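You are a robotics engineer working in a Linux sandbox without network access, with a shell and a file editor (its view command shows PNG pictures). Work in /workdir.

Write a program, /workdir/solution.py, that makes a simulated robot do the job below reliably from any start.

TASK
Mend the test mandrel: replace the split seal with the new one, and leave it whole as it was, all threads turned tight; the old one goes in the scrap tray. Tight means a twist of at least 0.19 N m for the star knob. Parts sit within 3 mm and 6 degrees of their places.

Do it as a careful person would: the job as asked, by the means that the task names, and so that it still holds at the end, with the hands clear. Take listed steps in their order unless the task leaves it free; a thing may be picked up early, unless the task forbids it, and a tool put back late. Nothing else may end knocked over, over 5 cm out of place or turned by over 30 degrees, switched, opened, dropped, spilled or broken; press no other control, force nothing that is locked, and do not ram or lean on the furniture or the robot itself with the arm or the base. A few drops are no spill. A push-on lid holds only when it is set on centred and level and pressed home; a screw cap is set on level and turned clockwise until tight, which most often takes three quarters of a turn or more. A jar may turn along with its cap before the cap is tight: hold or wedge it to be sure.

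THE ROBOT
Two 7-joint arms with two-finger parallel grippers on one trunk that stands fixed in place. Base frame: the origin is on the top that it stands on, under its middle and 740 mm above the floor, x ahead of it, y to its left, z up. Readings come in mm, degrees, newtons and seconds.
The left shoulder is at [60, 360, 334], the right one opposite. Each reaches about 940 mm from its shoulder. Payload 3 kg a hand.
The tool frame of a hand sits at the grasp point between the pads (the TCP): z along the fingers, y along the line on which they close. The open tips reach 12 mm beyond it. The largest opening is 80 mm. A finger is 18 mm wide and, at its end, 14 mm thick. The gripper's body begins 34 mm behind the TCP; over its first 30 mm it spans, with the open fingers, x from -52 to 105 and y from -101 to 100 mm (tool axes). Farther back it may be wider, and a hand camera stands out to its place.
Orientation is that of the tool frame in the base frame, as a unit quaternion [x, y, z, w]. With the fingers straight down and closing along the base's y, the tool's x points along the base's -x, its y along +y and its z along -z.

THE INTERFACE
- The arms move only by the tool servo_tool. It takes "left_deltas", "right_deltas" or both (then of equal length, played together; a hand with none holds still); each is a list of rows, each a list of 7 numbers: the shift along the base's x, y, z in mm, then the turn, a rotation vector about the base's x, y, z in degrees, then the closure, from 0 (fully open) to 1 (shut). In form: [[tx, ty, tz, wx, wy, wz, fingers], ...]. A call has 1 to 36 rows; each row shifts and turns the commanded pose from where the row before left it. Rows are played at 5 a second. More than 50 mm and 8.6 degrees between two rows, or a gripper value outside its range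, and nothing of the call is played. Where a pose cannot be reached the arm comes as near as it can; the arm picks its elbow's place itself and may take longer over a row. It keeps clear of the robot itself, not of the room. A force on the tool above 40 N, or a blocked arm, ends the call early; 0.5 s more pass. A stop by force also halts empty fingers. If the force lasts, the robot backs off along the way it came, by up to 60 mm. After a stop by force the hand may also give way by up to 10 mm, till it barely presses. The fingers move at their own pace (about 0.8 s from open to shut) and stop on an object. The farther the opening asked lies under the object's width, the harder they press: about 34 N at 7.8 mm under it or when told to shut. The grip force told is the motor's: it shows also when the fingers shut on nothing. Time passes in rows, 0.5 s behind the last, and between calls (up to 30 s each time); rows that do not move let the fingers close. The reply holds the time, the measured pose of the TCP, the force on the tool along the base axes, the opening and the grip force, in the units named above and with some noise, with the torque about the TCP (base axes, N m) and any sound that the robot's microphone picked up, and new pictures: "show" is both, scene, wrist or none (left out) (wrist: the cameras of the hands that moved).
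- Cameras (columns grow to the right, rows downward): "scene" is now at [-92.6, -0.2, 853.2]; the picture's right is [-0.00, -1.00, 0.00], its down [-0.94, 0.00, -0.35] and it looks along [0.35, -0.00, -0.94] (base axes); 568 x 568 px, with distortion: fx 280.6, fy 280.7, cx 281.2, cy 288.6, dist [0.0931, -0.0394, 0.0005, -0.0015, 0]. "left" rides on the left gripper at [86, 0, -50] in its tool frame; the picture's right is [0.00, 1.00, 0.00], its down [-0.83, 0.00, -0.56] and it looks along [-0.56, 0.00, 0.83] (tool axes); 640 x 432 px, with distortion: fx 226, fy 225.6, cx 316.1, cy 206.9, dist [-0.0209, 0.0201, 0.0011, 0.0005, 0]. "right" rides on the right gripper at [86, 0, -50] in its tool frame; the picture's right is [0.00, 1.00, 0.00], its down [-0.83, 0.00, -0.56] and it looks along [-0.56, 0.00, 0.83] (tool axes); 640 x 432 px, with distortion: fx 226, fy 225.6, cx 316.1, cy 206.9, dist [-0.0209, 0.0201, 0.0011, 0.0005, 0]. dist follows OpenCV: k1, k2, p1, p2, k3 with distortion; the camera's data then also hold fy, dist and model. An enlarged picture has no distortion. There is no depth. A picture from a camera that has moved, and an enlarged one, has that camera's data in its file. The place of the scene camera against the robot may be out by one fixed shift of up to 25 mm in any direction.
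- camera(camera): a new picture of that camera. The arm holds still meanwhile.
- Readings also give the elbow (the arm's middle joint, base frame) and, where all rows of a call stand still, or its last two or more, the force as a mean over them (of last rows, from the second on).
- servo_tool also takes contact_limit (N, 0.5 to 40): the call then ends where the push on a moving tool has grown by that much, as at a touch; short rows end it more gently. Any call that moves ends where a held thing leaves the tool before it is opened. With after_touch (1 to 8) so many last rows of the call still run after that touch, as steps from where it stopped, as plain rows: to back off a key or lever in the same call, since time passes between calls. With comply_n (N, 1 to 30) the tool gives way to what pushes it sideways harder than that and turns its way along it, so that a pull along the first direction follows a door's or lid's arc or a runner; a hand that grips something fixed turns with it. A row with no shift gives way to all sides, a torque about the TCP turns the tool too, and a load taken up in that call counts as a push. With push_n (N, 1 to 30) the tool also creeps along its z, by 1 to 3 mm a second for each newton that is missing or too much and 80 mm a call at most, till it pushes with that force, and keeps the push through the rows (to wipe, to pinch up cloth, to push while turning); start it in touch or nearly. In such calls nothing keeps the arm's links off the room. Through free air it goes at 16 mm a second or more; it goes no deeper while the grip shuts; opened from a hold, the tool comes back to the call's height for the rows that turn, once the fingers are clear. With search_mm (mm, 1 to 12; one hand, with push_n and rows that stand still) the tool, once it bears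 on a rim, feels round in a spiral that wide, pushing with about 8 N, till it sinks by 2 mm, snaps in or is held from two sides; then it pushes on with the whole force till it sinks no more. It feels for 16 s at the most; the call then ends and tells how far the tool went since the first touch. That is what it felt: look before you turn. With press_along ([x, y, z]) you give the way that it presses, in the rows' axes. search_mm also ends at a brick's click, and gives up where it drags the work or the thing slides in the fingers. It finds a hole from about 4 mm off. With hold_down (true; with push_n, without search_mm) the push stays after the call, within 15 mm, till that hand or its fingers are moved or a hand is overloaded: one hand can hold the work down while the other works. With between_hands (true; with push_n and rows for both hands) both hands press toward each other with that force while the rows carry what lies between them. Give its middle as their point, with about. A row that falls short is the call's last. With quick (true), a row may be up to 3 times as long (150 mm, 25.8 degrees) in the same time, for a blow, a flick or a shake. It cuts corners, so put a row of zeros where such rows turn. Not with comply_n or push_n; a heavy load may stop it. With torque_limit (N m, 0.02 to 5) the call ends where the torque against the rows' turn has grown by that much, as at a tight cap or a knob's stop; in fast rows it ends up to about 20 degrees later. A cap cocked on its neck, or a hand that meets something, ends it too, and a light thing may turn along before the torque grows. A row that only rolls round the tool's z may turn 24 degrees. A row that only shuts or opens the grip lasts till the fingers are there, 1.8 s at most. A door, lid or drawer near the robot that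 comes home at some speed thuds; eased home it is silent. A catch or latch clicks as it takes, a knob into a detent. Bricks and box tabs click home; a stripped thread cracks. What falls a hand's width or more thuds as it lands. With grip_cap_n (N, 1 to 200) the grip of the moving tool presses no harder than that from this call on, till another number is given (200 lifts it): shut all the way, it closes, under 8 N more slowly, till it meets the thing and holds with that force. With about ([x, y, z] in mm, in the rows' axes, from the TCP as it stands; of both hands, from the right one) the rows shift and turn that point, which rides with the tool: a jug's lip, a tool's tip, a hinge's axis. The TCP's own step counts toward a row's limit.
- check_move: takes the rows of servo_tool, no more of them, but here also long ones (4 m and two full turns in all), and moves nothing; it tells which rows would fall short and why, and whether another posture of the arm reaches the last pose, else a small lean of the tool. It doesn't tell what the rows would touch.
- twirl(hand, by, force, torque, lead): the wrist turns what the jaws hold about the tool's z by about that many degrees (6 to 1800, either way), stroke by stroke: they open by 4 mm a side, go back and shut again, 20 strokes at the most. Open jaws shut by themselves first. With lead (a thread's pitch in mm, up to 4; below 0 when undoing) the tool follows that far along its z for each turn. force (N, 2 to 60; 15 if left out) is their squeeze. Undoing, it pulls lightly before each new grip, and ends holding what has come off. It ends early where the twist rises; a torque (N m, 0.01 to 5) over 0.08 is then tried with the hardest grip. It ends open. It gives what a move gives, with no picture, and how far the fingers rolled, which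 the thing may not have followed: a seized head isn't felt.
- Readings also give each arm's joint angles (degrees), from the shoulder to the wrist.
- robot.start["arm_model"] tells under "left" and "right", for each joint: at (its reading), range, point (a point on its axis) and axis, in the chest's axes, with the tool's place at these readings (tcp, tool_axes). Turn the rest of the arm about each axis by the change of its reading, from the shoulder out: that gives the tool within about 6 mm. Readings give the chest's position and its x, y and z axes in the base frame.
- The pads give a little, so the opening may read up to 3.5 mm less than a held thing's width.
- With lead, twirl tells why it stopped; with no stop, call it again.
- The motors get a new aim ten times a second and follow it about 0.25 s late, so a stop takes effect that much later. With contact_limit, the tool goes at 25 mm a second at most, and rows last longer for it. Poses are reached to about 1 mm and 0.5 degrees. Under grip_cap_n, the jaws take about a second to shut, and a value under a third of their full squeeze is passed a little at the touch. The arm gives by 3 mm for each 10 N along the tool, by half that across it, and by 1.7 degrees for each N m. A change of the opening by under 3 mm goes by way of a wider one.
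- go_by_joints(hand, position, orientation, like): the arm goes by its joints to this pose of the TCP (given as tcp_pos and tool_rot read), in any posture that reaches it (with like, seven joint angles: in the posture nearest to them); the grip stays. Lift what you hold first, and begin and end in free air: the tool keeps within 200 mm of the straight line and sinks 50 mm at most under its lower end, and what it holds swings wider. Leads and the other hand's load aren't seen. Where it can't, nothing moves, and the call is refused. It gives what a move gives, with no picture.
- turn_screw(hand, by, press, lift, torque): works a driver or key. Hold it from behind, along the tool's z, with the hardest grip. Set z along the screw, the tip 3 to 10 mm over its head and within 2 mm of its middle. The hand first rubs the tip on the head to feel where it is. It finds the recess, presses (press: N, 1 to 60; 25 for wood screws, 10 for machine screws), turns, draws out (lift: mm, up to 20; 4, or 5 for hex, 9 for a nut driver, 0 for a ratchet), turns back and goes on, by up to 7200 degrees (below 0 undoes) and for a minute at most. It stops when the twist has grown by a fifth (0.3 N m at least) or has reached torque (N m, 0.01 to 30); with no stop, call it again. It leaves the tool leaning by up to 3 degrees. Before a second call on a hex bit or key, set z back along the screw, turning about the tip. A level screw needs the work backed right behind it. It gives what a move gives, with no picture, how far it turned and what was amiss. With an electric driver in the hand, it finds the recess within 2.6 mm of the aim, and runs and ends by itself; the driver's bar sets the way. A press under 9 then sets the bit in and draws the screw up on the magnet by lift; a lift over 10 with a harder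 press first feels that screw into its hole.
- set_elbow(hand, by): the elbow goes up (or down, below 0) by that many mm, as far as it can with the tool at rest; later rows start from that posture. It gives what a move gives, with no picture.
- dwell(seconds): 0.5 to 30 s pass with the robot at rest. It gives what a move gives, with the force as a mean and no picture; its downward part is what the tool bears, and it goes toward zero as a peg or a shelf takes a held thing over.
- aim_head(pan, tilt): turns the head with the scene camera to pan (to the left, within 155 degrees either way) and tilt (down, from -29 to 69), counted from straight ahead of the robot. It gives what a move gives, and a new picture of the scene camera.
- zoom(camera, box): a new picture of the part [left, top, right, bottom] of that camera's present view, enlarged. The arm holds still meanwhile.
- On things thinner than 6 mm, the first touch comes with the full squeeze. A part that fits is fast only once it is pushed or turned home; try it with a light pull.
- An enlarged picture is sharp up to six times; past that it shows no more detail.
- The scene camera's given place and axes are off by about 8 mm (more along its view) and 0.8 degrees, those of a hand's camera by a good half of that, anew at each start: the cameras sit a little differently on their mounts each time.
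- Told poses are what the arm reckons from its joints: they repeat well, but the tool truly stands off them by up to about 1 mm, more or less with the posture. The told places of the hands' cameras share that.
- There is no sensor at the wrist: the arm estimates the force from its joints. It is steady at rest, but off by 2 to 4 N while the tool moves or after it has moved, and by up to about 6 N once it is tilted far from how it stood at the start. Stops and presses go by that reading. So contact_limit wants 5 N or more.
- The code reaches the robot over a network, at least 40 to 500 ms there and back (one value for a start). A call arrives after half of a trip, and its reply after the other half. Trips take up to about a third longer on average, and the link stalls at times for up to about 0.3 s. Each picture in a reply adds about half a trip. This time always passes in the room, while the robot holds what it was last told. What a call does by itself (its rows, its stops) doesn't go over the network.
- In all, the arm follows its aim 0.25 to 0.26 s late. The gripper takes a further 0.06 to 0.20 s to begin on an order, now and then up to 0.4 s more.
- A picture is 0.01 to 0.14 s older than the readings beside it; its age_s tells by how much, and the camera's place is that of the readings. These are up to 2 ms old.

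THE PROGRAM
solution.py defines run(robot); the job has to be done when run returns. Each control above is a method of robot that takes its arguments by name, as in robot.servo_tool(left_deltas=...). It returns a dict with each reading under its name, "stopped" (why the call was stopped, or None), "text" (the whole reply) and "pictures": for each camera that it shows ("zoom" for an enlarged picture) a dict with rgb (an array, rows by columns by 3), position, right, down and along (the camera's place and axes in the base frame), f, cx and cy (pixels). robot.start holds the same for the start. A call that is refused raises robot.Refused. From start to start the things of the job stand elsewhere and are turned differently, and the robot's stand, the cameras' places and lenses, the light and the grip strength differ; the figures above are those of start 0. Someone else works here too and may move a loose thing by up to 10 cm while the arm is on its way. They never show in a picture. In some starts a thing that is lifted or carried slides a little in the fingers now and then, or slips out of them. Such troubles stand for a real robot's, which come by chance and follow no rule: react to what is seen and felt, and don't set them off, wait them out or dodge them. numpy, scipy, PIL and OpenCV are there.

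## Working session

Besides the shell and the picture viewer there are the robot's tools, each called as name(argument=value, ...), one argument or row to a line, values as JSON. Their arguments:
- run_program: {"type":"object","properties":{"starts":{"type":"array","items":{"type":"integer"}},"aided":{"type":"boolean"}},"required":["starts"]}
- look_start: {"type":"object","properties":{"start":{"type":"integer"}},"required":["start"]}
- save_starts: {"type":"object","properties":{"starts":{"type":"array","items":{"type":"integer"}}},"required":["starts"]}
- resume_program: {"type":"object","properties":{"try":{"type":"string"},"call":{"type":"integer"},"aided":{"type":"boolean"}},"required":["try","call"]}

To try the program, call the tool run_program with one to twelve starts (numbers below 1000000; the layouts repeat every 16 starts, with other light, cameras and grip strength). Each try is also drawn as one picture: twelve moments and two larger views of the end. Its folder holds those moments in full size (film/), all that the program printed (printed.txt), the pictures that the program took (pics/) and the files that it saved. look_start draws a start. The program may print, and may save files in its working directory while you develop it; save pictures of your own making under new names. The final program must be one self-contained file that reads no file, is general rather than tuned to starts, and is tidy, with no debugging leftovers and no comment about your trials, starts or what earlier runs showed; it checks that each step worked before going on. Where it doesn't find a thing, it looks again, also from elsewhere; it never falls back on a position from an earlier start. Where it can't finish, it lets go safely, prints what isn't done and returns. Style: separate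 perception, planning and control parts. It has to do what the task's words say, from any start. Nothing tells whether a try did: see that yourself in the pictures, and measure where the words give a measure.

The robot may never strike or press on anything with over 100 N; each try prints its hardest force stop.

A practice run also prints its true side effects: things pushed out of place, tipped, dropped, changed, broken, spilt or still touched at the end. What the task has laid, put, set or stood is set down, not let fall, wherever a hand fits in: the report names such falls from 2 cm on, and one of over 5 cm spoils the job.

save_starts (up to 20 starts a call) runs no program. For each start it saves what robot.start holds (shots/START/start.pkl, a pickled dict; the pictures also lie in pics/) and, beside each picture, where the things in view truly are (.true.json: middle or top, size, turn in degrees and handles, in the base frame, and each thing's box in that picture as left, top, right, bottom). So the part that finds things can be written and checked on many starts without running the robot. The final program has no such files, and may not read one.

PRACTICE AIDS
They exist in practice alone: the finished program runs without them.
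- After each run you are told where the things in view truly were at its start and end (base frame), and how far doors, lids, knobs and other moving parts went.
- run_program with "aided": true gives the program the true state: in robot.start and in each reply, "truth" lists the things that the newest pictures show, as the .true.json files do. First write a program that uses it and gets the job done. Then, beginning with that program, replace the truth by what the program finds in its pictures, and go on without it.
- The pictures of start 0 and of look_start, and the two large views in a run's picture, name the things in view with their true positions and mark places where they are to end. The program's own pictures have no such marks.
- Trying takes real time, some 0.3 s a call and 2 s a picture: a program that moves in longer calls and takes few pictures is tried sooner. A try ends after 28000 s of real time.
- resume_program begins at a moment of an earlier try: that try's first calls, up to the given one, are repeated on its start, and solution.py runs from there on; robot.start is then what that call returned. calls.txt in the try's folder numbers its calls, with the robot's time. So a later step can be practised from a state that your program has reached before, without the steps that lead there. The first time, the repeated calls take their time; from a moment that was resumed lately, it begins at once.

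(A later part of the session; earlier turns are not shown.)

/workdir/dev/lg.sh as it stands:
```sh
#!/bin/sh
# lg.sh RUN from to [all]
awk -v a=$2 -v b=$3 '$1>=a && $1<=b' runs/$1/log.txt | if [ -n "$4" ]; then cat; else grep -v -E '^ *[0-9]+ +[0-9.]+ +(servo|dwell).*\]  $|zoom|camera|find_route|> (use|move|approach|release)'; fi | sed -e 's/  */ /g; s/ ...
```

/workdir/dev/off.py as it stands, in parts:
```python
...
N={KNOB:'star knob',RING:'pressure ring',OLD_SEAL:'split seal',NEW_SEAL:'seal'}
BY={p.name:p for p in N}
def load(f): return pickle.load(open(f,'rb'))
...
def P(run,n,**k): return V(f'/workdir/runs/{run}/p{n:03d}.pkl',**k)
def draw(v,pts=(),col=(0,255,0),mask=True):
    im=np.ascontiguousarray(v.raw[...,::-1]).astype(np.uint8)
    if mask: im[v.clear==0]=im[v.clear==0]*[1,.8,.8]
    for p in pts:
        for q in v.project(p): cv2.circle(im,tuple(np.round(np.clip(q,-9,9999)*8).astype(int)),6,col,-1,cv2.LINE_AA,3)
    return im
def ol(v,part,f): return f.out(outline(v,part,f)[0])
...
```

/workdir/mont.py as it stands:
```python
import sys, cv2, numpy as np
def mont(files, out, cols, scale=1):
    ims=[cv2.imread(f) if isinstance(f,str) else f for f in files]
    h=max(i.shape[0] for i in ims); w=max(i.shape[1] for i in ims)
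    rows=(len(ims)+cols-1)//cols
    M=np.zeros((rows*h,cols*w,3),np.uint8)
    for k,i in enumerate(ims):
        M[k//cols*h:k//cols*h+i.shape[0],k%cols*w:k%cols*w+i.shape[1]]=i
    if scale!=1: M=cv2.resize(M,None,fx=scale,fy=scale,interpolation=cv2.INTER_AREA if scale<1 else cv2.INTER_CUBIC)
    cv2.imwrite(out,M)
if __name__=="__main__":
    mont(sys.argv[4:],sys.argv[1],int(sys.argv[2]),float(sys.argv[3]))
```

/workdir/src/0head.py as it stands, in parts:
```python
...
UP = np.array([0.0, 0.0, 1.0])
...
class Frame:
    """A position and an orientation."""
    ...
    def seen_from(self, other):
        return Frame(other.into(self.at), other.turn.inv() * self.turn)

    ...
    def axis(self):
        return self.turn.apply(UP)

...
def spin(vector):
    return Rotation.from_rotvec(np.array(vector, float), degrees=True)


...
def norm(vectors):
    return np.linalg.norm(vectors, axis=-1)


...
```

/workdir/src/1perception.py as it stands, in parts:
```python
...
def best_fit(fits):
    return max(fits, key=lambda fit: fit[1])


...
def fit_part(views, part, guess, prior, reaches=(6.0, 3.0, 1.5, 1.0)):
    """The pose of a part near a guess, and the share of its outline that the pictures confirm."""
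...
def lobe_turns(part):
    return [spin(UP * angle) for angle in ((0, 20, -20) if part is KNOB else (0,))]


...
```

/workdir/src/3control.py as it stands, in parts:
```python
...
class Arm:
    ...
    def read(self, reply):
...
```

```bash
cd /workdir && cat dev/harness.py dev/off.py dev/mkresume.py dev/res.py dev/ed.py dev/cov.py
```

```text
# ---------------- DEV HARNESS ----------------
import pickle as _pk, traceback as _tb, time as _time
np.set_printoptions(suppress=True, precision=1, linewidth=220)
_LOG = None
_S = dict(n=0, t=0, pics=0, truth={}, job=None)
_N = {KNOB: 'star knob', RING: 'pressure ring', OLD_SEAL: 'split seal', NEW_SEAL: 'seal'}
def _log(*a):
    print('%4d %6.1f' % (_S['n'], _S['t']), *a, file=_LOG, flush=True)
class _Spy:
    def __init__(s, r): s._r = r; s.start = r.start; s.Refused = r.Refused
    def __getattr__(s, name):
        f = getattr(s._r, name)
        def call(**k):
            _S['n'] += 1
            try: r = f(**k)
            except s.Refused as e:
                _log('   REFUSED', name, e); raise
            _S['t'] = r.get('t', _S['t'])
            for t in r.get('truth') or []: _S['truth'][t['name']] = t
            hand = k.get('hand') or k.get('camera') or ('left' if 'left_deltas' in k else 'right')
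            opt = {a: b for a, b in k.items() if not a.endswith('deltas') and a not in ('hand', 'position', 'orientation')}
            if name in ('camera', 'zoom'):
                j = _S['job']; a = j.arm; pic = dict(list(r['pictures'].values())[0])
                pic['rgb'] = cv2.imencode('.png', np.ascontiguousarray(pic['rgb']))[1]
                _pk.dump(dict(pic=pic, truth=r.get('truth') or [], tcp=a.tool.at, rot=a.tool.turn.as_quat(), width=a.width, mount=a.mount, cast=a.cast, state=_state()), open('p%03d.pkl' % _S['n'], 'wb'))
                _log('   ', name, opt)
            elif name == 'check_move':
                if 'every row is in reach' not in r['text']: _log('    check', r['text'][:260].replace('\n', ' '))
            else:
                g = lambda x: np.array(r[hand + '_' + x])
                e = (Rotation.from_quat(g('tool_rot')) * FINGERS_DOWN.inv()).as_euler('ZYX', degrees=True)
                snd = [l for l in r['text'].split('\n') if 'sound' in l or 'heard' in l or 'rolled' in l]
                _log('   ', name[:5], hand[0], len(k.get(hand + '_deltas', [])), opt or '', g('tcp_pos'), e, 'F', g('ft_force'), 'Tz', g('ft_torque')[2], 'w', g('gripper_width'), g('grip_force'), 'q', g('joint angles').round().astype(int), r['stopped'] or '', snd or '')
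                _pk.dump((_S['n'], _state()), open('states.pkl', 'ab'))
            return r
        return call
def _fr(f): return None if f is None else (f.at.copy(), f.turn.as_quat())
def _state():
    j = _S['job']; b = j.bench
    return dict(hand=j.arm.hand, arms={a.hand: (a.mount, a.calibrated, a.facing) for a in (j.arm, j.idle)}, load=j.load and (j.load.part.name, _fr(j.load.frame)),
                parts={p.name: _fr(f) for p, f in b.parts.items()}, **{k: _fr(getattr(b, k)) for k in ('mandrel', 'scrap_tray', 'seal_tray', 'leaflet')})
def _show(x):
    if isinstance(x, Frame): return '<%s tilt %.1f head %.0f>' % (x.at, x.tilt, x.heading)
    if isinstance(x, Part): return x.name
    if isinstance(x, (tuple, list, set)): return '(' + ', '.join(_show(y) for y in x) + ')'
    if isinstance(x, float): return '%.2f' % x
    if isinstance(x, (np.ndarray, str, int, bool, np.bool_)) or x is None: return str(x)
    return type(x).__name__
def _tr(part):
    t = _S['truth'].get(_N[part]); return '' if t is None else 'TRUE %s tilt %s' % (t['centre'], t.get('tilt'))
def _wrap(owner, name, enter=True):
    f = getattr(owner, name) if owner else globals()[name]
    def g(*a, **k):
        args = _show(a[1:] if owner else [x for x in a if isinstance(x, (Part, bool))])
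        if enter: _log('>', name, args)
        try: r = f(*a, **k)
        except Trouble as e:
            _log('!', name, e); raise
        if not enter or r is not None:
            _log('=', name, args, _show(r), 'world ' + _show(a[2] * r[0]) if name == 'fit_held' else '', *[_tr(x) for x in a if isinstance(x, Part)])
        return r
    if owner: setattr(owner, name, g)
    else: globals()[name] = g
for _n in ('use', 'survey', 'pick', 'approach', 'unscrew', 'lay_down', 'lower_onto_post', 'screw_on', 'back_off', 'release', 'move', 'withdraw', 'turn_over', 'let_go', 'check_scrap', 'slide_clear'): _wrap(Job, _n)
_wrap(Job, 'find_route', False); _wrap(Arm, 'bears_twist', False)
for _n in ('find_leaflet', 'find_tray', 'find_plate', 'find_part', 'calibrate', 'sight_axis', 'fit_held', 'fit_on_post', 'fit_lying'): _wrap(None, _n, False)
_init = Job.__init__
def _i(self, robot): _S['job'] = self; _init(self, robot)
Job.__init__ = _i
_run = run
def run(robot):
    global _LOG
    _LOG = open('log.txt', 'w'); t = _time.time()
    try: _run(_Spy(robot))
    except Exception:
        _log(_tb.format_exc()); print('CRASH', _tb.format_exc()[-400:])
    print('calls', _S['n'], 't', _S['t'], 'real', round(_time.time() - t))
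import sys,pickle,time,glob; sys.path.insert(0,'/workdir')
from mont import mont
exec(''.join(open(f'/workdir/src/{n}.py').read() for n in ('0head','1perception','2planning','3control','4job')))
np.set_printoptions(suppress=True,precision=2,linewidth=200)
N={KNOB:'star knob',RING:'pressure ring',OLD_SEAL:'split seal',NEW_SEAL:'seal'}
BY={p.name:p for p in N}
def load(f): return pickle.load(open(f,'rb'))
def FR(t): return None if t is None else Frame(np.array(t[0]),Rotation.from_quat(t[1]))
def bench_of(s): return Bench(*[FR(s[k]) for k in ('mandrel','scrap_tray','seal_tray','leaflet')],{BY[k]:FR(v) for k,v in s['parts'].items()})
def V(f,mount=None,robot=False):
    d=load(f); pic=dict(d['pic'])
    if pic['rgb'].ndim<3: pic['rgb']=cv2.imdecode(pic['rgb'],1)
    v=View(pic,d.get('mount',np.zeros(6)) if mount is None else mount,d.get('cast',np.ones(3))); v.tool=Frame(d['tcp'],Rotation.from_quat(d['rot'])); v.hide_hand(v.tool,d['width'])
    if robot: v.hide_robot()
    v.T={t['name']:t for t in d['truth']}; v.raw=pic['rgb']; v.d=d
    if 'state' in d: v.bench=bench_of(d['state']); l=d['state']['load']; v.load=l and Load(BY[l[0]],FR(l[1]))
    return v
def P(run,n,**k): return V(f'/workdir/runs/{run}/p{n:03d}.pkl',**k)
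def draw(v,pts=(),col=(0,255,0),mask=True):
    im=np.ascontiguousarray(v.raw[...,::-1]).astype(np.uint8)
    if mask: im[v.clear==0]=im[v.clear==0]*[1,.8,.8]
    for p in pts:
        for q in v.project(p): cv2.circle(im,tuple(np.round(np.clip(q,-9,9999)*8).astype(int)),6,col,-1,cv2.LINE_AA,3)
    return im
def ol(v,part,f): return f.out(outline(v,part,f)[0])
if __name__=="__main__" and len(sys.argv)>3 and sys.argv[0].endswith('off.py'):
    ims=[];run=None
    for a in sys.argv[3:]:
        if a.isdigit(): im=draw(P(run,int(a)),mask=False); cv2.putText(im,f'{run} {a}',(4,16),0,.55,(255,0,255),2); ims.append(im)
        else: run=a
    mont(ims,'/workdir/pics/m.png',int(sys.argv[1]),float(sys.argv[2]))
# mkresume.py RUN CALL FIRST_STEP  -> dev/res.py (append after harness): restores the job's beliefs
import sys,pickle,glob,base64
run,call,step=sys.argv[1],int(sys.argv[2]),int(sys.argv[3])
f=open(f'runs/{run}/states.pkl','rb'); st=None
while True:
    try: n,s=pickle.load(f)
    except EOFError: break
    if n<=call: st=s
cast={}
for p in sorted(glob.glob(f'runs/{run}/p*.pkl')):
    d=pickle.load(open(p,'rb')); cast[d['state']['hand']]=d['cast']
s0=pickle.load(open('shots/0/start.pkl','rb'))
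blob=base64.b64encode(pickle.dumps((st,cast,s0['arm_model']))).decode()
open('dev/res.py','w').write(f'''
import base64 as _b64
_ST,_CAST,_AM=_pk.loads(_b64.b64decode("{blob}"))
def _FR(t): return None if t is None else Frame(np.array(t[0]),Rotation.from_quat(t[1]))
def _fake(robot):
    robot.start.setdefault("arm_model",_AM)
    robot.start["pictures"]={{h:dict(rgb=np.ones((432,640,3))*(130*_CAST.get(h,np.ones(3))*GRIPPER_COLOUR-8),f=226,cx=316.1,cy=206.9) for h in SIDE}}
_init2=Job.__init__
def _i2(self,robot):
    _fake(robot); _init2(self,robot); BY={{p.name:p for p in PARTS}}
    if _ST["hand"]!=self.arm.hand: self.arm,self.idle=self.idle,self.arm
    for a in (self.arm,self.idle): a.mount,a.calibrated,a.facing=_ST["arms"][a.hand]
    self.bench=Bench(*[_FR(_ST[k]) for k in ("mandrel","scrap_tray","seal_tray","leaflet")],{{BY[k]:_FR(v) for k,v in _ST["parts"].items()}})
    if _ST["load"] and self.arm.squeeze>3 and self.arm.width>5: self.load=Load(BY[_ST["load"][0]],_FR(_ST["load"][1])); self.arm.closure=1.0
Job.__init__=_i2
_steps=Job.steps
Job.steps=lambda self:_steps(self)[{step}:]
''')

import base64 as _b64
_ST,_CAST,_AM=_pk.loads(_b64.b64decode("gASV1AwAAAAAAAB9lCiMBGhhbmSUjAVyaWdodJSMBGFybXOUfZQoaAKMFm51bXB5Ll9jb3JlLm11bHRpYXJyYXmUjAxfcmVjb25zdHJ1Y3SUk5SMBW51bXB5lIwHbmRhcnJheZSTlEsAhZRDAWKUh5RSlChLAUsGhZRoCIwFZHR5cGWUk5SMAmY4lImIh5RSlChLA4wBPJROTk5K/////0r/////SwB0lGKJQzCOU/8JGysGwBeAHOefpOe/2yIV+vMlLUDD4dAkLOmiP7zDGrCyTbU/6RjByPL7uj+UdJRiiE6HlIwEbGVmdJRoB2gKSwCFlGgMh5RSlChLAUsGhZRoFIlDMPriXq4dbghAev3N1kK8vz/F8r3rJZsFQMwyUWFxqcS/k6f8j3OKnr9ZRtLVLebev5R0lGKIR8BRgAAAAAAAh5R1jARsb2FklE6MBXBhcnRzlH2UKIwIbmV3IHNlYWyUaAdoCksAhZRoDIeUUpQoSwFLA4WUaBSJQxiBtOa3QPllQKNpJPcZsWVAeFfjccn+J0CUdJRiaAdoCksAhZRoDIeUUpQoSwFLBIWUaBSJQyD7mf+iD0bxPrFp46aAdfS+lRIbw78fwz9mE05MDaTvP5R0lGKGlIwJc3RhciBrbm9ilGgHaApLAIWUaAyHlFKUKEsBSwOFlGgUiUMYZUfrn+cOXkBd57zgX+RYQKv7YlL3ESpAlHSUYmgHaApLAIWUaAyHlFKUKEsBSwSFlGgUiUMgJMC0WN9GEr+Xnf0z54nsvswyAQ8Y6rW/06iW/e3h7z+UdJRihpSMDXByZXNzdXJlIHJpbmeUaAdoCksAhZRoDIeUUpQoSwFLA4WUaBSJQxj0qW7qcExwQLHIc6Ggg1tAgN1HwQgAHECUdJRiaAdoCksAhZRoDIeUUpQoSwFLBIWUaBSJQyBPYK7gUhEgPw7dMdvOpi8/KbHxQSJ7wL9hxVRkz7vvP5R0lGKGlIwKc3BsaXQgc2VhbJRoB2gKSwCFlGgMh5RSlChLAUsDhZRoFIlDGFoGdaeormhAOAvEEQWucMBzHTxr+vUnQJR0lGJoB2gKSwCFlGgMh5RSlChLAUsEhZRoFIlDIGvxNzMKsTs/DGqNxbYoML9eoiag2rurv2aENNX48+8/lHSUYoaUdYwHbWFuZHJlbJRoB2gKSwCFlGgMh5RSlChLAUsDhZRoFIlDGDhhkBnbYWhA13n8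x5gDNMAAAAAAAAAAAJR0lGJoB2gKSwCFlGgMh5RSlChLAUsEhZRoFIlDIAAAAAAAAAAAAAAAAAAAAABsk5SjuXlQPwvmjvD+/+8/lHSUYoaUjApzY3JhcF90cmF5lGgHaApLAIWUaAyHlFKUKEsBSwOFlGgUiUMYmZmZmZlZaEBnZmZmZuZwwAAAAAAAAAAAlHSUYmgHaApLAIWUaAyHlFKUKEsBSwSFlGgUiUMgAAAAAAAAAAAAAAAAAAAAAB5pgrBYBXk/AiMx39j/7z+UdJRihpSMCXNlYWxfdHJheZRoB2gKSwCFlGgMh5RSlChLAUsDhZRoFIlDGJqZmZmZ2WdAMzMzMzPzakAAAAAAAAAAAJR0lGJoB2gKSwCFlGgMh5RSlChLAUsEhZRoFIlDIAAAAAAAAAAAAAAAAAAAAAAWmPXygUrPP/E9eWtyB+8/lHSUYoaUjAdsZWFmbGV0lGgHaApLAIWUaAyHlFKUKEsBSwOFlGgUiUMYMzMzMzMLd0CamZmZmRkxQAAAAAAAAAAAlHSUYmgHaApLAIWUaAyHlFKUKEsBSwSFlGgUiUMgAAAAAAAAAAAAAAAAAAAAAJkgfESoUKI/2ci+zcH67z+UdJRihpR1fZQojAVyaWdodJRoB2gKSwCFlGgMh5RSlChLAUsDhZRoEYwCZjiUiYiHlFKUKEsDaBVOTk5K/////0r/////SwB0lGKJQxjXjL7yz5HwPwAAAAAAAPA/4meU+Bkl7j+UdJRijARsZWZ0lGgHaApLAIWUaAyHlFKUKEsBSwOFlGgRjAJmOJSJiIeUUpQoSwNoFU5OTkr/////Sv////9LAHSUYolDGNeMvvLPkfA/AAAAAAAA8D/iZ5T4GSXuP5R0lGJ1fZQojARsZWZ0lH2UKIwCYXSUXZQoR8AdhR64UeuFR8As9cKPXCj2R7/4KPXCj1wpR0Bg9cKPXCj2R7/cKPXCj1wpR0BNZ64UeuFIR8AhI9cKPXCkZYwFcmFuZ2WUXZQoXZQoR8BkgAAAAAAAR0BkgAAAAAAAZV2UKEfAWMAAAAAAAEdAWMAAAAAAAGVdlChHwGSAAAAAAABHQGSAAAAAAABlXZQoR0AYAAAAAAAAR0BlwAAAAAAAZV2UKEfAZIAAAAAAAEdAZIAAAAAAAGVdlChHwECAAAAAAABHQGZgAAAAAABlXZQoR8BqIAAAAAAAR0BdwAAAAAAAZWWMBXBvaW50lF2UKF2UKEdATgAAAAAAAEdAdoAAAAAAAEcAAAAAAAAAAGVdlChHQE4AAAAAAABHQHaAAAAAAABHAAAAAAAAAABlXZQoR8AyZmZmZmZmR0B13mZmZmZmR0BzIAAAAAAAZV2UKEdATkzMzMzMzUdAdqTMzMzMzUdAdGmZmZmZmmVdlChHQHq4AAAAAABHQHomZmZmZmZHQGjGZmZmZmZlXZQoR0B6uAAAAAAAR0B6JmZmZmZmR0BoxmZmZmZmZV2UKEdAgBMzMzMzM0dAevmZmZmZmkdAVszMzMzMzWVljARheGlzlF2UKF2UKEcAAAAAAAAAAEcAAAAAAAAAAEe/8AAAAAAAAGVdlChHv8BvaURnOB1HP++8AaNuLrJHAAAAAAAAAABlXZQoRz/PvnbItDlYRz+gb2lEZzgdR7/u+36Q/5ckZV2UKEe/w6XjU/fO2Uc/756D5CWu5ke/ewiaAnUlRmVdlChHv+sP+XJHRTlHv8BiTdLxqfxHP+CURnOB19xlXZQoR7/DJhfBvaUSRz/vpD/lyR0VRz8aNuLrHEMtZV2UKEc/M6kqMFUyYUcAAAAAAAAAAEc/8AAAAAAAAGVljAZzbGlkZXOUXZQoiYmJiYmJiWWMA3RjcJRdlChHQIATMzMzMzNHQHr5mZmZmZpHwCGZmZmZmZpljAl0b29sX2F4ZXOUXZQoXZQoR7/wAAAAAAAAR79AYk3S8an8Rz8zqSowVTJhZV2UKEe/QGJN0vGp/Ec/8AAAAAAAAEcAAAAAAAAAAGVdlChHvzOpKjBVMmFHAAAAAAAAAABHv/AAAAAAAABlZXWMBXJpZ2h0lH2UKGivXZQoR0A5xR64UeuFR0ATPXCj1wo9R0AWZmZmZmZmR0BbWFHrhR64R7/go9cKPXCkR0BQdHrhR64UR0A/j1wo9cKPZWixXZQoXZQoR8BkgAAAAAAAR0BkgAAAAAAAZV2UKEfAWMAAAAAAAEdAWMAAAAAAAGVdlChHwGSAAAAAAABHQGSAAAAAAABlXZQoR0AYAAAAAAAAR0BlwAAAAAAAZV2UKEfAZIAAAAAAAEdAZIAAAAAAAGVdlChHwECAAAAAAABHQGZgAAAAAABlXZQoR8BqIAAAAAAAR0BdwAAAAAAAZWVoul2UKF2UKEdATgAAAAAAAEfA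doAAAAAAAEcAAAAAAAAAAGVdlChHQE4AAAAAAABHwHaAAAAAAABHAAAAAAAAAABlXZQoR0BU+ZmZmZmaR8B1yAAAAAAAR0BzrmZmZmZmZV2UKEdAY0AAAAAAAEfAcxszMzMzM0dAc0AAAAAAAGVdlChHQH4bMzMzMzNHwFpTMzMzMzNHQGxDMzMzMzNlXZQoR0B+GzMzMzMzR8BaUzMzMzMzR0BsQzMzMzMzZV2UKEdAgWZmZmZmZkfATZmZmZmZmkdAXcZmZmZmZmVlaMNdlChdlChHAAAAAAAAAABHAAAAAAAAAABHP/AAAAAAAABlXZQoR7/b08NhE0BPRz/s0OVgQYk3RwAAAAAAAAAAZV2UKEc/s1P3ztkWh0c/oqMFUyYXwkc/7+NT987ZF2VdlChHv+ClenhsImhHP+tT987ZFodHP4DLKV6eGwllXZQoRz/o4UeuFHrhRz/ej1wo9cKPR7/aMfigkC3gZV2UKEe/4L+xW1c+q0c/60RnOB19v0e/Kjbi6xxDLWVdlChHPzOpKjBVMmFHAAAAAAAAAABHv/AAAAAAAABlZWjMXZQoiYmJiYmJiWVozl2UKEdAgWZmZmZmZkfATZmZmZmZmkdAMxmZmZmZmmVo0F2UKF2UKEe/8AAAAAAAAEe/Gjbi6xxDLUe/M6kqMFUyYWVdlChHvxo24uscQy1HP/AAAAAAAABHAAAAAAAAAABlXZQoRz8zqSowVTJhRwAAAAAAAAAAR7/wAAAAAAAAZWV1dYeULg=="))
def _FR(t): return None if t is None else Frame(np.array(t[0]),Rotation.from_quat(t[1]))
def _fake(robot):
    robot.start.setdefault("arm_model",_AM)
    robot.start["pictures"]={h:dict(rgb=np.ones((432,640,3))*(130*_CAST.get(h,np.ones(3))*GRIPPER_COLOUR-8),f=226,cx=316.1,cy=206.9) for h in SIDE}
_init2=Job.__init__
def _i2(self,robot):
    _fake(robot); _init2(self,robot); BY={p.name:p for p in PARTS}
    if _ST["hand"]!=self.arm.hand: self.arm,self.idle=self.idle,self.arm
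    for a in (self.arm,self.idle): a.mount,a.calibrated,a.facing=_ST["arms"][a.hand]
    self.bench=Bench(*[_FR(_ST[k]) for k in ("mandrel","scrap_tray","seal_tray","leaflet")],{BY[k]:_FR(v) for k,v in _ST["parts"].items()})
    if _ST["load"] and self.arm.squeeze>3 and self.arm.width>5: self.load=Load(BY[_ST["load"][0]],_FR(_ST["load"][1])); self.arm.closure=1.0
Job.__init__=_i2
_steps=Job.steps
Job.steps=lambda self:_steps(self)[4:]
class F:
    def __init__(s,n): s.p='/workdir/src/'+{0:'0head',1:'1perception',2:'2planning',3:'3control',4:'4job'}[n]+'.py' if isinstance(n,int) else n; s.t=open(s.p).read()
    def r(s,a,b):
        assert a in s.t, ('missing',a); s.t=s.t.replace(a,b); return s
    def cut(s,a,b,new):
        i=s.t.index(a); j=len(s.t) if b is None else s.t.index(b,i+1); s.t=s.t[:i]+new+s.t[j:]; return s
    def w(s): open(s.p,'w').write(s.t)
exec(open('dev/off.py').read())
from multiprocessing import Pool
cnt=int(sys.argv[1]); modes=sys.argv[2].split(',')
def one(a):
    k,mode=a
    rng=np.random.default_rng(k)
    part={'lean':KNOB,'knob':KNOB,'seal':NEW_SEAL,'ring':RING}[mode]
    m=b.mandrel.at
    b.parts={p:b.mandrel*flat_frame(0,0,p.seat) for p in (NEW_SEAL,RING) if p.seat<part.seat}
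    for p in (KNOB,RING):
        if p.seat>part.seat: b.parts[p]=flat_frame(*next(free_spots(b,['right'],p))[:2],p.height/2)
    while True:
        p=m+np.array([rng.uniform(-150,170),rng.uniform(-170,170),0]); 
        turn=spin(UP*rng.uniform(0,360))*spin([47 if mode=='lean' else 0,0,0])
        p[2]=b.floor(p)-turn.apply(rim_points(part))[:,2].min()
        f=Frame(p,turn)
        pts=f.out(rim_points(part))+UP*0.01
        if things_distance(b,pts)>-TOL*(b.floor(p)!=15) and robot_distance(pts)>0: break
    b.parts[part]=f; best=0
    for h in ('right','left'):
        g=grip_poses(b,h,part,0)
        if g: best=max(best,2 if gripped(part,f,tool_frame(g[0])).askew else 3)
        if best==3: break
    if best==0: best=int(any(stroke_poses(b,h,part,0) for h in ('right','left')))
    return p,best
TOL=3
ims=[]
for run,n in zip(sys.argv[3::2],sys.argv[4::2]):
  b=P(run,int(n)).bench
  for mode in modes:
    t=time.time()
    with Pool(2) as p: R=p.map(one,[(k,mode) for k in range(cnt)])
    print(run,mode,np.bincount([r[1] for r in R]),round(time.time()-t))
    im=np.full((440,500,3),255,np.uint8); q=lambda p:(int(250-p[1]+b.mandrel.at[1]),int(p[0]+20))
    for fr,size in ((b.mandrel,PLATE),(b.scrap_tray,TRAY),(b.seal_tray,TRAY)):
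        if fr: cv2.polylines(im,[np.array([q(fr.out(size*[x,y,0])) for x,y in ((-.5,-.5),(.5,-.5),(.5,.5),(-.5,.5))])],True,(0,0,0))
    cv2.line(im,q(b.leaflet.out([0,-210,0])),q(b.leaflet.out([0,210,0])),(0,0,0),2); cv2.circle(im,q([0,0]),55,(0,0,0))
    for p,k in R: cv2.circle(im,q(p),4,[(0,0,255),(255,0,0),(0,200,255),(0,160,0)][k],-1)
    cv2.putText(im,mode,(4,16),0,.6,(0,0,0)); ims.append(im)
mont(ims,'pics/m.png',len(modes),1)
```

```bash
cd /workdir && cp -r src src_v3 && for r in 0 3 4 5 6 7 10 12 13 15; do echo "== $r"; grep -E "INJECTED|^ *[0-9]+ +[0-9.]+ ! (move|check_scrap)" runs/026_start$r/log.txt | cut -c1-110 | sed 's/  */ /g' | grep -v "stopped: DROP"; done
```

```text
== 0
 130 433.4 INJECTED DROP new seal
 180 498.6 ! move the place of the new seal does not settle
 241 597.8 INJECTED DROP pressure ring
 295 687.5 INJECTED DROP star knob
 329 745.2 INJECTED DROP star knob
== 3
 46 285.2 INJECTED DROP star knob
 72 331.9 ! move the star knob is not where it was
 105 386.3 INJECTED DROP star knob
 157 468.0 INJECTED DROP star knob
 215 547.9 INJECTED DROP star knob
== 4
 94 356.4 INJECTED DROP split seal
 243 504.8 INJECTED DROP new seal
 276 561.0 INJECTED DROP new seal
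 302 606.9 INJECTED DROP new seal
 336 662.1 ! move the new seal did not go down on the post
 355 701.3 ! move the new seal did not go down on the post
 374 739.1 ! move the new seal did not go down on the post
 406 800.5 ! move the new seal is not on its seat
== 5
 44 257.3 INJECTED DROP star knob
 75 316.7 ! move no hand gets at the star knob
 96 355.6 ! move no hand gets at the star knob
 115 391.0 ! move no hand gets at the star knob
 134 427.1 ! move no hand gets at the star knob
 153 462.1 ! move no hand gets at the star knob
 172 495.8 ! move no hand gets at the star knob
 191 529.5 ! move no hand gets at the star knob
== 6
 86 353.8 INJECTED DROP split seal
 132 449.6 ! move the split seal is not where it was
 164 517.4 ! move the split seal is not where it was
== 7
 69 302.8 ! move the right arm was stopped: stopped in row 5 (right hand): the held thing left the tool; the
 143 357.9 INJECTED DROP pressure ring
 185 422.4 INJECTED DROP pressure ring
 235 482.6 ! move the pressure ring is not where it was
 314 613.9 INJECTED DROP split seal
 370 708.9 INJECTED DROP new seal
== 10
 48 261.9 ! move the star knob did not come along
 65 304.4 INJECTED DROP star knob
 194 568.6 INJECTED DROP pressure ring
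 262 679.3 INJECTED DROP split seal
 312 732.2 ! move the fingers met something on their way down
 471 947.5 INJECTED DROP star knob
== 12
 48 302.4 INJECTED DROP star knob
 112 327.0 ! move no hand gets at the star knob
 179 377.2 ! move no hand gets at the star knob
 246 426.5 ! move no hand gets at the star knob
 313 475.2 ! move no hand gets at the star knob
 380 522.3 ! move no hand gets at the star knob
 447 570.4 ! move no hand gets at the star knob
 514 617.5 ! move no hand gets at the star knob
== 13
 188 483.6 INJECTED DROP star knob
== 15
 102 358.0 INJECTED DROP split seal
```

```bash
cd /workdir && W=210 dev/lg.sh 026_start4 300 410 | grep -v -E "find_(tray|leaflet|part)" | head -90
```

```text
 301 606.9 > lower_onto_post (73.00)
 302 606.9 INJECTED DROP new seal
 304 611.5 ! lower_onto_post the right arm was stopped: DROP new seal
 304 611.5 ! move the right arm was stopped: DROP new seal
 304 611.5 > back_off ()
 307 615.6 > withdraw ()
 310 622.3 go_by r 0 {'like': [55.0, 0.0, 0.0, 90.0, 0.0, 90.0, 0.0]} [378. 94.3 525.3] [54.9 0. 0. ] F [0. -0.5 -0.6] Tz -0.05 w 80.2 0.0 q [49 0 6 90 0 90 0] 
 311 625.4 > survey (())
 318 635.2 = fit_on_post (new seal) (<[192.7 181.8 92.1] tilt 14.0 head 15>, 1.00) TRUE [194.0, 180.0, 92.0] tilt 14
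 318 635.2 > pick (new seal, [195.8 180.7 73. ])
 322 640.7 = fit_on_post (new seal) (<[193.1 181.7 92. ] tilt 13.9 head 9>, 1.00) TRUE [194.0, 180.0, 92.0] tilt 14
 322 640.7 = approach (new seal, function, 61.00) [193.1 181.7 97.7 124.8 10. ] TRUE [194.0, 180.0, 92.0] tilt 14
 328 650.8 > lower_onto_post (73.00)
 331 652.5 = sight_axis () [194.7 181.1 0. ] 
 332 652.5 = fit_held (new seal) (<[-18.7 1.7 31. ] tilt 161.6 head -64>, 0.46) world <[183.5 195.7 107.3] tilt 17.2 head 9> TRUE [197.0, 180.0, 133.0] tilt 8
 335 658.8 servo r 20 {'cl': 14} [195. 181. 102.8] [126.1 -1.2 -0.1] F [0.1 0. 2.4] Tz 0.03 w 54.0 28.1 q [59 24 16 126 -11 31 -43] stopped in row 12 (right hand): TOUCH
 336 662.1 servo r 4 {'push_n': 10, 'search_mm': 4, 'press_along': [0, 0, -1]} [194.4 180.5 92.6] [126.1 -1. 0.4] F [0.9 1.4 2.5] Tz 0.14 w 54.0 28.3 q [59 25 16 126 -12 30 -42] stopped in row 4 (right hand): i
 336 662.1 ! lower_onto_post the new seal did not go down on the post
 336 662.1 ! move the new seal did not go down on the post
 336 662.1 > back_off ()
 338 665.2 > withdraw ()
 341 672.0 go_by r 0 {'like': [55.0, 0.0, 0.0, 90.0, 0.0, 90.0, 0.0]} [378.4 94.5 525.2] [55.1 -0.3 -0.3] F [0.1 0.7 0.6] Tz -0.11 w 54.0 28.6 q [47 0 8 90 0 90 0] 
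 342 675.0 > survey (())
 346 677.7 > lower_onto_post (73.00)
 349 685.0 = sight_axis () [194.9 181.1 0. ] 
 350 685.0 = fit_held (new seal) (<[-18.2 1.5 30.8] tilt 161.4 head -84>, 0.47) world <[183. 195.2 107.8] tilt 17.7 head 30> TRUE [195.0, 180.0, 133.0] tilt 7
 354 692.3 servo r 20 {'cl': 14} [194.2 180.5 101.3] [125.6 -0.8 0.2] F [0.1 0.9 0.3] Tz 0.07 w 54.0 28.5 q [52 25 23 126 -16 32 -38] stopped in row 12 (right hand): TOUCH
 355 701.3 servo r 4 {'push_n': 10, 'search_mm': 4, 'press_along': [0, 0, -1]} [194.5 180.5 90.7] [125.8 -1.4 1.2] F [-1.6 0.7 2.4] Tz -0.17 w 54.0 28.6 q [51 26 24 125 -16 31 -39] stopped in row 4 (right hand)
 355 701.3 ! lower_onto_post the new seal did not go down on the post
 355 701.3 ! move the new seal did not go down on the post
 355 701.3 > back_off ()
 357 704.6 > withdraw ()
 360 711.3 go_by r 0 {'like': [55.0, 0.0, 0.0, 90.0, 0.0, 90.0, 0.0]} [378.1 94.5 525.6] [54.9 0. 0. ] F [-0.5 -0.4 -1.8] Tz -0.05 w 53.6 27.7 q [46 0 9 90 0 90 0] 
 361 714.4 > survey (())
 365 716.9 > lower_onto_post (73.00)
 368 724.0 = sight_axis () [194.5 180.6 0. ] 
 369 724.0 = fit_held (new seal) (<[2.7 -0.5 3.9] tilt 177.9 head -51>, 0.61) world <[197.5 179.4 133.9] tilt 1.4 head -3> TRUE [195.0, 180.0, 132.0] tilt 6
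 373 731.2 servo r 20 {'cl': 14} [191.9 182.4 100.7] [126.1 -1.5 0. ] F [-0.2 -0.4 1. ] Tz -0.01 w 53.6 27.5 q [51 25 24 126 -17 31 -39] stopped in row 13 (right hand): TOUCH
 374 739.1 servo r 4 {'push_n': 10, 'search_mm': 4, 'press_along': [0, 0, -1]} [193.7 181.1 96.8] [124.7 -1.5 0.1] F [0.9 -1.2 2.1] Tz 0.04 w 53.6 27.9 q [51 26 24 126 -17 31 -37] stopped in row 4 (right hand):
 374 739.1 ! lower_onto_post the new seal did not go down on the post
 374 739.1 ! move the new seal did not go down on the post
 374 739.1 > back_off ()
 376 742.2 > withdraw ()
 379 749.0 go_by r 0 {'like': [55.0, 0.0, 0.0, 90.0, 0.0, 90.0, 0.0]} [378.2 94.9 525. ] [54.9 0.3 -0.1] F [0.5 0.3 0.7] Tz -0.09 w 53.6 27.6 q [47 0 8 90 0 90 0] 
 380 752.0 > survey (())
 384 754.5 > lower_onto_post (73.00)
 387 761.7 = sight_axis () [194.5 181.4 0. ] 
 388 761.7 = fit_held (new seal) (<[-12. 2. 19.6] tilt 158.3 head -30>, 0.56) world <[185. 191.7 118.9] tilt 19.7 head -25> TRUE [194.0, 182.0, 133.0] tilt 14
 395 771.8 servo r 20 {'cl': 14} [207. 167. 115.1] [126. -21.9 0. ] F [0.6 0.7 -0.8] Tz 0.0 w 53.6 27.2 q [36 23 37 136 20 15 -76] stopped in row 11 (right hand): TOUCH
 401 792.1 = fit_on_post (new seal) (<[194.1 180.4 74.2] tilt 0.0 head -0>, 0.00) TRUE [244.0, 132.0, 24.0] tilt 180
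 404 796.3 = fit_on_post (new seal) (<[199.1 181.9 72.6] tilt 0.0 head -8>, 0.00) TRUE [244.0, 132.0, 24.0] tilt 180
 406 800.5 ! move the new seal is not on its seat
 406 800.5 > back_off ()
 408 803.6 > withdraw ()
```

```bash
cd /workdir && cat > /tmp/t.py <<'E'
exec(open('dev/off.py').read())
ims=[]
for n in (332,350,369,388):
    v=P('026_start4',n); part=v.load.part; exp=v.load.frame
    print(n,'expected',exp.at,exp.axis)
    for w in (100,30,10,3):
        def prior(frame):
            held=frame.seen_from(v.tool)
            return np.append((held.at-exp.at)*[0.1,1.0,0.1],held.axis[1]*w)
        out=[]
        for roll in (0,8,-8):
            g=v.tool*Frame(exp.at,spin([roll,0,0])*exp.turn)
            f,s=fit_part([v],part,g,prior,(8.0,5.0,2.5,1.2,1.0)); h=f.seen_from(v.tool)
            out.append((s,h,f))
        print('  ',w,[(round(s,2),h.at.round(1),h.axis.round(2)) for s,h,f in out])
    s,h,f=max(out,key=lambda o:o[0])
    ims.append(draw(v,[ol(v,part,f)]))
mont(ims,'pics/m.png',2,0.9)
E
python3 /tmp/t.py | sed 's/array//g'
```

```text
332 expected [-0.55  0.    4.47] [-0.02  0.14 -0.99]
   100 [(0.29, ([11.9, -0.7, -1.3]), ([-0.03,  0.01, -1.  ])), (0.27, ([ 9.2, -0.7, -0.7]), ([-0.05,  0.01, -1.  ])), (0.24, ([ 6.7, -0.1,  0.7]), ([-0.01,  0.  , -1.  ]))]
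   30 [(0.97, ([-0.7,  0. ,  5.3]), ([-0.  ,  0.13, -0.99])), (0.96, ([-0.7,  0. ,  5.2]), ([-0.01,  0.13, -0.99])), (0.97, ([-0.7,  0. ,  5.3]), ([-0.01,  0.13, -0.99]))]
   10 [(0.96, ([-0.7,  0. ,  5.3]), ([-0.01,  0.13, -0.99])), (0.96, ([-0.7,  0. ,  5.3]), ([-0.01,  0.13, -0.99])), (0.96, ([-0.7,  0. ,  5.3]), ([-0.01,  0.13, -0.99]))]
   3 [(0.96, ([-0.7,  0. ,  5.3]), ([-0.01,  0.13, -0.99])), (0.96, ([-0.7,  0. ,  5.3]), ([-0.01,  0.13, -0.99])), (0.96, ([-0.7,  0. ,  5.3]), ([-0.01,  0.13, -0.99]))]
350 expected [-0.55  0.    4.47] [-0.02  0.14 -0.99]
   100 [(0.31, ([10.7, -0.9, -0.4]), ([-0.03,  0.01, -1.  ])), (0.1, ([ 5.5, -0. ,  2.4]), ([ 0.07,  0.  , -1.  ])), (0.14, ([8.1, 0.1, 1.2]), ([ 0.05,  0.  , -1.  ]))]
   30 [(0.97, ([-0.5, -0.2,  5.5]), ([-0.01,  0.12, -0.99])), (0.96, ([-0.6, -0.2,  5.5]), ([-0.01,  0.12, -0.99])), (0.97, ([-0.6, -0.2,  5.5]), ([-0.01,  0.12, -0.99]))]
   10 [(0.99, ([-0.6, -0.2,  5.6]), ([-0.01,  0.12, -0.99])), (0.96, ([-0.6, -0.2,  5.5]), ([-0.01,  0.12, -0.99])), (0.97, ([-0.6, -0.2,  5.6]), ([-0.01,  0.12, -0.99]))]
   3 [(0.99, ([-0.6, -0.2,  5.6]), ([-0.01,  0.12, -0.99])), (0.99, ([-0.6, -0.2,  5.6]), ([-0.01,  0.12, -0.99])), (0.99, ([-0.6, -0.2,  5.6]), ([-0.01,  0.12, -0.99]))]
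369 expected [-0.55  0.    4.47] [-0.02  0.14 -0.99]
   100 [(0.36, ([ 4.5, -1.3,  4.8]), ([ 0.08,  0.01, -1.  ])), (0.59, ([ 2.4, -0.4,  3.9]), ([-0.04,  0.03, -1.  ])), (0.57, ([ 3.4, -0.6,  3.3]), ([-0.05,  0.02, -1.  ]))]
   30 [(0.97, ([-0.6,  0.6,  6. ]), ([-0.02,  0.1 , -1.  ])), (0.97, ([-0.7,  0.6,  6. ]), ([-0.02,  0.1 , -1.  ])), (0.97, ([-0.6,  0.6,  6. ]), ([-0.02,  0.1 , -1.  ]))]
   10 [(0.96, ([-0.7,  0.6,  6. ]), ([-0.02,  0.1 , -1.  ])), (0.97, ([-0.7,  0.6,  6. ]), ([-0.02,  0.1 , -1.  ])), (0.97, ([-0.7,  0.6,  6. ]), ([-0.02,  0.1 , -1.  ]))]
   3 [(0.96, ([-0.7,  0.6,  6. ]), ([-0.02,  0.1 , -1.  ])), (0.96, ([-0.7,  0.6,  6. ]), ([-0.02,  0.1 , -1.  ])), (0.96, ([-0.7,  0.6,  6. ]), ([-0.02,  0.1 , -1.  ]))]
388 expected [ 2.66 -0.46  3.86] [-0.03  0.02 -1.  ]
   100 [(0.24, ([16.2, -0.8, -5.4]), ([-0.31,  0.01, -0.95])), (0.44, ([ 9.3, -1.1, -1.9]), ([-0.3 ,  0.01, -0.95])), (0.39, ([ 9.2, -2.3, -1.6]), ([-0.29,  0.01, -0.96]))]
   30 [(0.96, ([-1.6, -0.2,  5.9]), ([-0.24,  0.12, -0.96])), (1.0, ([-1.6, -0.2,  5.9]), ([-0.24,  0.12, -0.96])), (1.0, ([-1.6, -0.2,  5.9]), ([-0.24,  0.12, -0.96]))]
   10 [(1.0, ([-1.6, -0.2,  6. ]), ([-0.24,  0.13, -0.96])), (0.96, ([-1.6, -0.2,  5.9]), ([-0.24,  0.13, -0.96])), (1.0, ([-1.6, -0.2,  6. ]), ([-0.24,  0.13, -0.96]))]
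   3 [(0.97, ([-1.6, -0.2,  6. ]), ([-0.23,  0.13, -0.96])), (1.0, ([-1.6, -0.2,  6. ]), ([-0.24,  0.13, -0.96])), (1.0, ([-1.6, -0.2,  6. ]), ([-0.24,  0.13, -0.96]))]
```

View /workdir/pics/m.png

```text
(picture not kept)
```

```bash
cd /workdir && cat > /tmp/t.py <<'E'
exec(open('dev/off.py').read())
import re
from multiprocessing import Pool
jobs=[]
for run in sorted(glob.glob('runs/02[2346]_*')):
    for l in open(run+'/log.txt'):
        if '= fit_held' in l: jobs.append((run[5:],int(l.split()[0])))
def fh(view, part, tool, expected, w):
    def prior(frame):
        held = frame.seen_from(tool)
        return np.append((held.at - expected.at) * [0.1, 1.0, 0.1], (held.axis[1]-expected.axis[1]) * w)
    fits = []
    for swivel, sag in product((0, 20, -20), (0, 8, 15)):
        guess = tool * Frame(expected.at + UP * sag, spin([0, swivel, 0]) * expected.turn)
        fits += [fit_part([view], part, Frame(guess.at, guess.turn * turn), prior, (8.0, 5.0, 2.5, 1.2, 1.0))
                 for turn in lobe_turns(part)]
        frame, support = best_fit(fits)
        if support > 0.88:
            break
    return frame.seen_from(tool), support
def one(j):
    v=P(*j)
    if not v.load or v.d['width']<8: return None
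    part=v.load.part; t=v.T.get(N[part])
    r=[fh(v,part,v.tool,v.load.frame,w) for w in (100,25)]
    return j,part.name,v.load.frame.axis[1],[(h.axis[1],s,h.at,(v.tool*h).tilt) for h,s in r],t and t.get('tilt')
with Pool(2) as p: R=[r for r in p.map(one,jobs) if r]
for name in BY:
    Q=[r for r in R if r[1]==name and abs(r[2])<0.03]
    print(name,len(Q),'roll25',np.percentile([abs(r[3][1][0]) for r in Q],[50,90,100]).round(3),'sup',np.percentile([r[3][1][1] for r in Q],[0,5,50]),'dpos',np.percentile([norm(r[3][1][2]-r[3][0][2]) for r in Q],[50,90,100]))
for r in R:
    if abs(r[2])>=0.03 or r[3][1][1]<0.85 or abs(r[3][1][0])>0.03: print(r[0],r[1],'exp %.2f'%r[2],[('%.2f s%.2f'%x[:2],x[2].round(1).tolist(),round(x[3])) for x in r[3]],r[4])
E
time python3 /tmp/t.py
```

```text
star knob 71 roll25 [0.   0.01 0.02] sup [0.69 0.85 0.94] dpos [0.01 0.06 4.99]
pressure ring 60 roll25 [0.   0.01 0.04] sup [0.89 0.93 0.97] dpos [0.   0.03 1.92]
split seal 30 roll25 [0.   0.01 0.01] sup [0.85 0.9  0.99] dpos [0.   0.05 0.08]
new seal 30 roll25 [0.   0.01 0.12] sup [0.88 0.95 0.99] dpos [ 0.    0.04 16.94]
('024_start27', 203) star knob exp 0.00 [('0.00 s0.82', [-1.9, 0.5, 3.6], 0), ('0.00 s0.83', [-1.8, 0.5, 3.6], 0)] 0
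('024_start30', 210) star knob exp 0.00 [('-0.01 s0.78', [1.9, -0.9, 1.8], 1), ('-0.01 s0.76', [1.8, -0.9, 1.8], 1)] 0
('026_start0', 373) star knob exp -0.00 [('-0.01 s0.80', [11.3, -1.8, -3.0], 18), ('-0.00 s0.78', [11.3, -1.9, -3.0], 19)] 30
('026_start10', 239) pressure ring exp -0.00 [('-0.01 s0.97', [-4.5, 0.4, 6.6], 12), ('-0.04 s0.93', [-6.2, 0.5, 7.5], 11)] 10
('026_start10', 391) split seal exp 0.09 [('0.09 s0.99', [-0.7, -0.1, 1.6], 6), ('0.09 s0.99', [-0.7, -0.1, 1.6], 6)] 174
('026_start3', 156) star knob exp 0.00 [('-0.00 s0.71', [6.1, 0.9, 1.7], 169), ('0.01 s0.69', [1.2, 0.6, 2.6], 180)] 180
('026_start4', 117) split seal exp 0.12 [('0.12 s0.99', [0.2, -0.3, 0.1], 7), ('0.13 s0.99', [0.2, -0.3, 0.1], 7)] 7
('026_start4', 332) new seal exp 0.14 [('0.13 s0.96', [-0.7, 0.1, 5.3], 8), ('0.13 s0.97', [-0.7, 0.0, 5.3], 8)] 8
('026_start4', 350) new seal exp 0.14 [('0.12 s0.99', [-0.7, -0.1, 5.6], 7), ('0.12 s0.99', [-0.6, -0.2, 5.6], 7)] 7
('026_start4', 369) new seal exp 0.14 [('0.10 s0.97', [-0.7, 0.7, 6.0], 6), ('0.10 s0.96', [-0.6, 0.6, 6.0], 6)] 6
('026_start4', 388) new seal exp 0.02 [('0.05 s0.56', [-11.8, 1.7, 19.4], 20), ('0.13 s0.97', [-1.6, -0.2, 6.0], 14)] 14
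real	0m43.909s
user	1m24.376s
sys	0m1.160s
```

```bash
cd /workdir && W=200 dev/lg.sh 026_start0 340 400 | grep -v -E "find_(tray|leaflet|part)" | head -50; python3 dev/off.py 3 0.6 026_start0 373 026_start3 156 024_start30 210
```

```text
 344 770.5 = fit_on_post (star knob) (<[196.6 84.2 109. ] tilt 0.0 head -12>, 0.09) TRUE [216.0, -57.0, 18.0] tilt 47
 347 775.0 = fit_on_post (star knob) (<[193.5 78.7 109.3] tilt 0.0 head 23>, 0.23) TRUE [216.0, -57.0, 18.0] tilt 47
 353 784.6 = fit_lying (star knob) (<[216.5 -55.5 17.8] tilt 47.1 head -178>, 1.00) TRUE [216.0, -57.0, 18.0] tilt 47
 353 784.6 > pick (star knob, [195.1 80.8 109. ])
 356 794.8 = fit_lying (star knob) (<[216.1 -55.7 17.4] tilt 46.2 head -179>, 0.85) TRUE [216.0, -57.0, 18.0] tilt 47
 358 799.5 = fit_lying (star knob) (<[215.4 -54.8 18. ] tilt 41.4 head -125>, 0.77) TRUE [216.0, -57.0, 18.0] tilt 47
 361 805.9 = fit_lying (star knob) (<[215.6 -56.1 17.8] tilt 47.5 head -178>, 1.00) TRUE [216.0, -57.0, 18.0] tilt 47
 363 812.4 = approach (star knob, function, 53.00) [216. -52. 21.7 84.4 0. ] TRUE [216.0, -57.0, 18.0] tilt 47
 368 821.8 > screw_on ()
 368 821.8 > lower_onto_post (118.50)
 368 821.8 ! lower_onto_post the star knob lies too askew in the fingers
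 368 821.8 ! screw_on the star knob lies too askew in the fingers
 368 821.8 > lay_down (function)
 373 829.8 = fit_held (star knob) (<[11.5 -1.8 -3.1] tilt 143.5 head 75>, 0.79) world <[194.3 -32.5 62.1] tilt 18.5 head -30> TRUE [189.0, -40.0, 58.0] tilt 30
 374 835.2 servo r 9 {'cl': 8} [181.5 -48.4 22. ] [-137.4 -18.1 0.2] F [1.6 0.9 1.3] Tz 0.0 w 44.4 33.5 q [78 17 -8 154 22 27 -175] stopped in row 9 (right hand): TOUCH
 375 836.8 servo r 7 {'cl': 6} [181.6 -48.8 22. ] [-137.4 -18.1 0.2] F [2.1 0.2 2.2] Tz 0.05 w 44.4 33.9 q [78 17 -8 154 22 27 -175] stopped in row 4 (right hand): TOUCH
 379 841.0 = fit_lying (star knob) (<[192.8 -36.9 13.3] tilt 0.3 head 28>, 0.92) TRUE [193.0, -37.0, 13.0] tilt 0
 379 841.0 > pick (star knob, [195.1 80.8 109. ])
 384 853.1 = fit_lying (star knob) (<[193. -36.5 13.1] tilt 0.0 head 28>, 0.94) TRUE [193.0, -37.0, 13.0] tilt 0
 384 853.1 = approach (star knob, function, 53.00) [193. -36.5 17.1 127.7 0. ] TRUE [193.0, -37.0, 13.0] tilt 0
 392 866.3 > screw_on ()
 392 866.3 > lower_onto_post (118.50)
 395 869.0 = sight_axis () [195.1 80.6 0. ] 
 396 869.0 = fit_held (star knob) (<[0.8 0. 3.6] tilt 179.8 head -80>, 0.97) world <[196. 80.1 150.8] tilt 0.3 head 24> TRUE [196.0, 80.0, 151.0] tilt 0
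```

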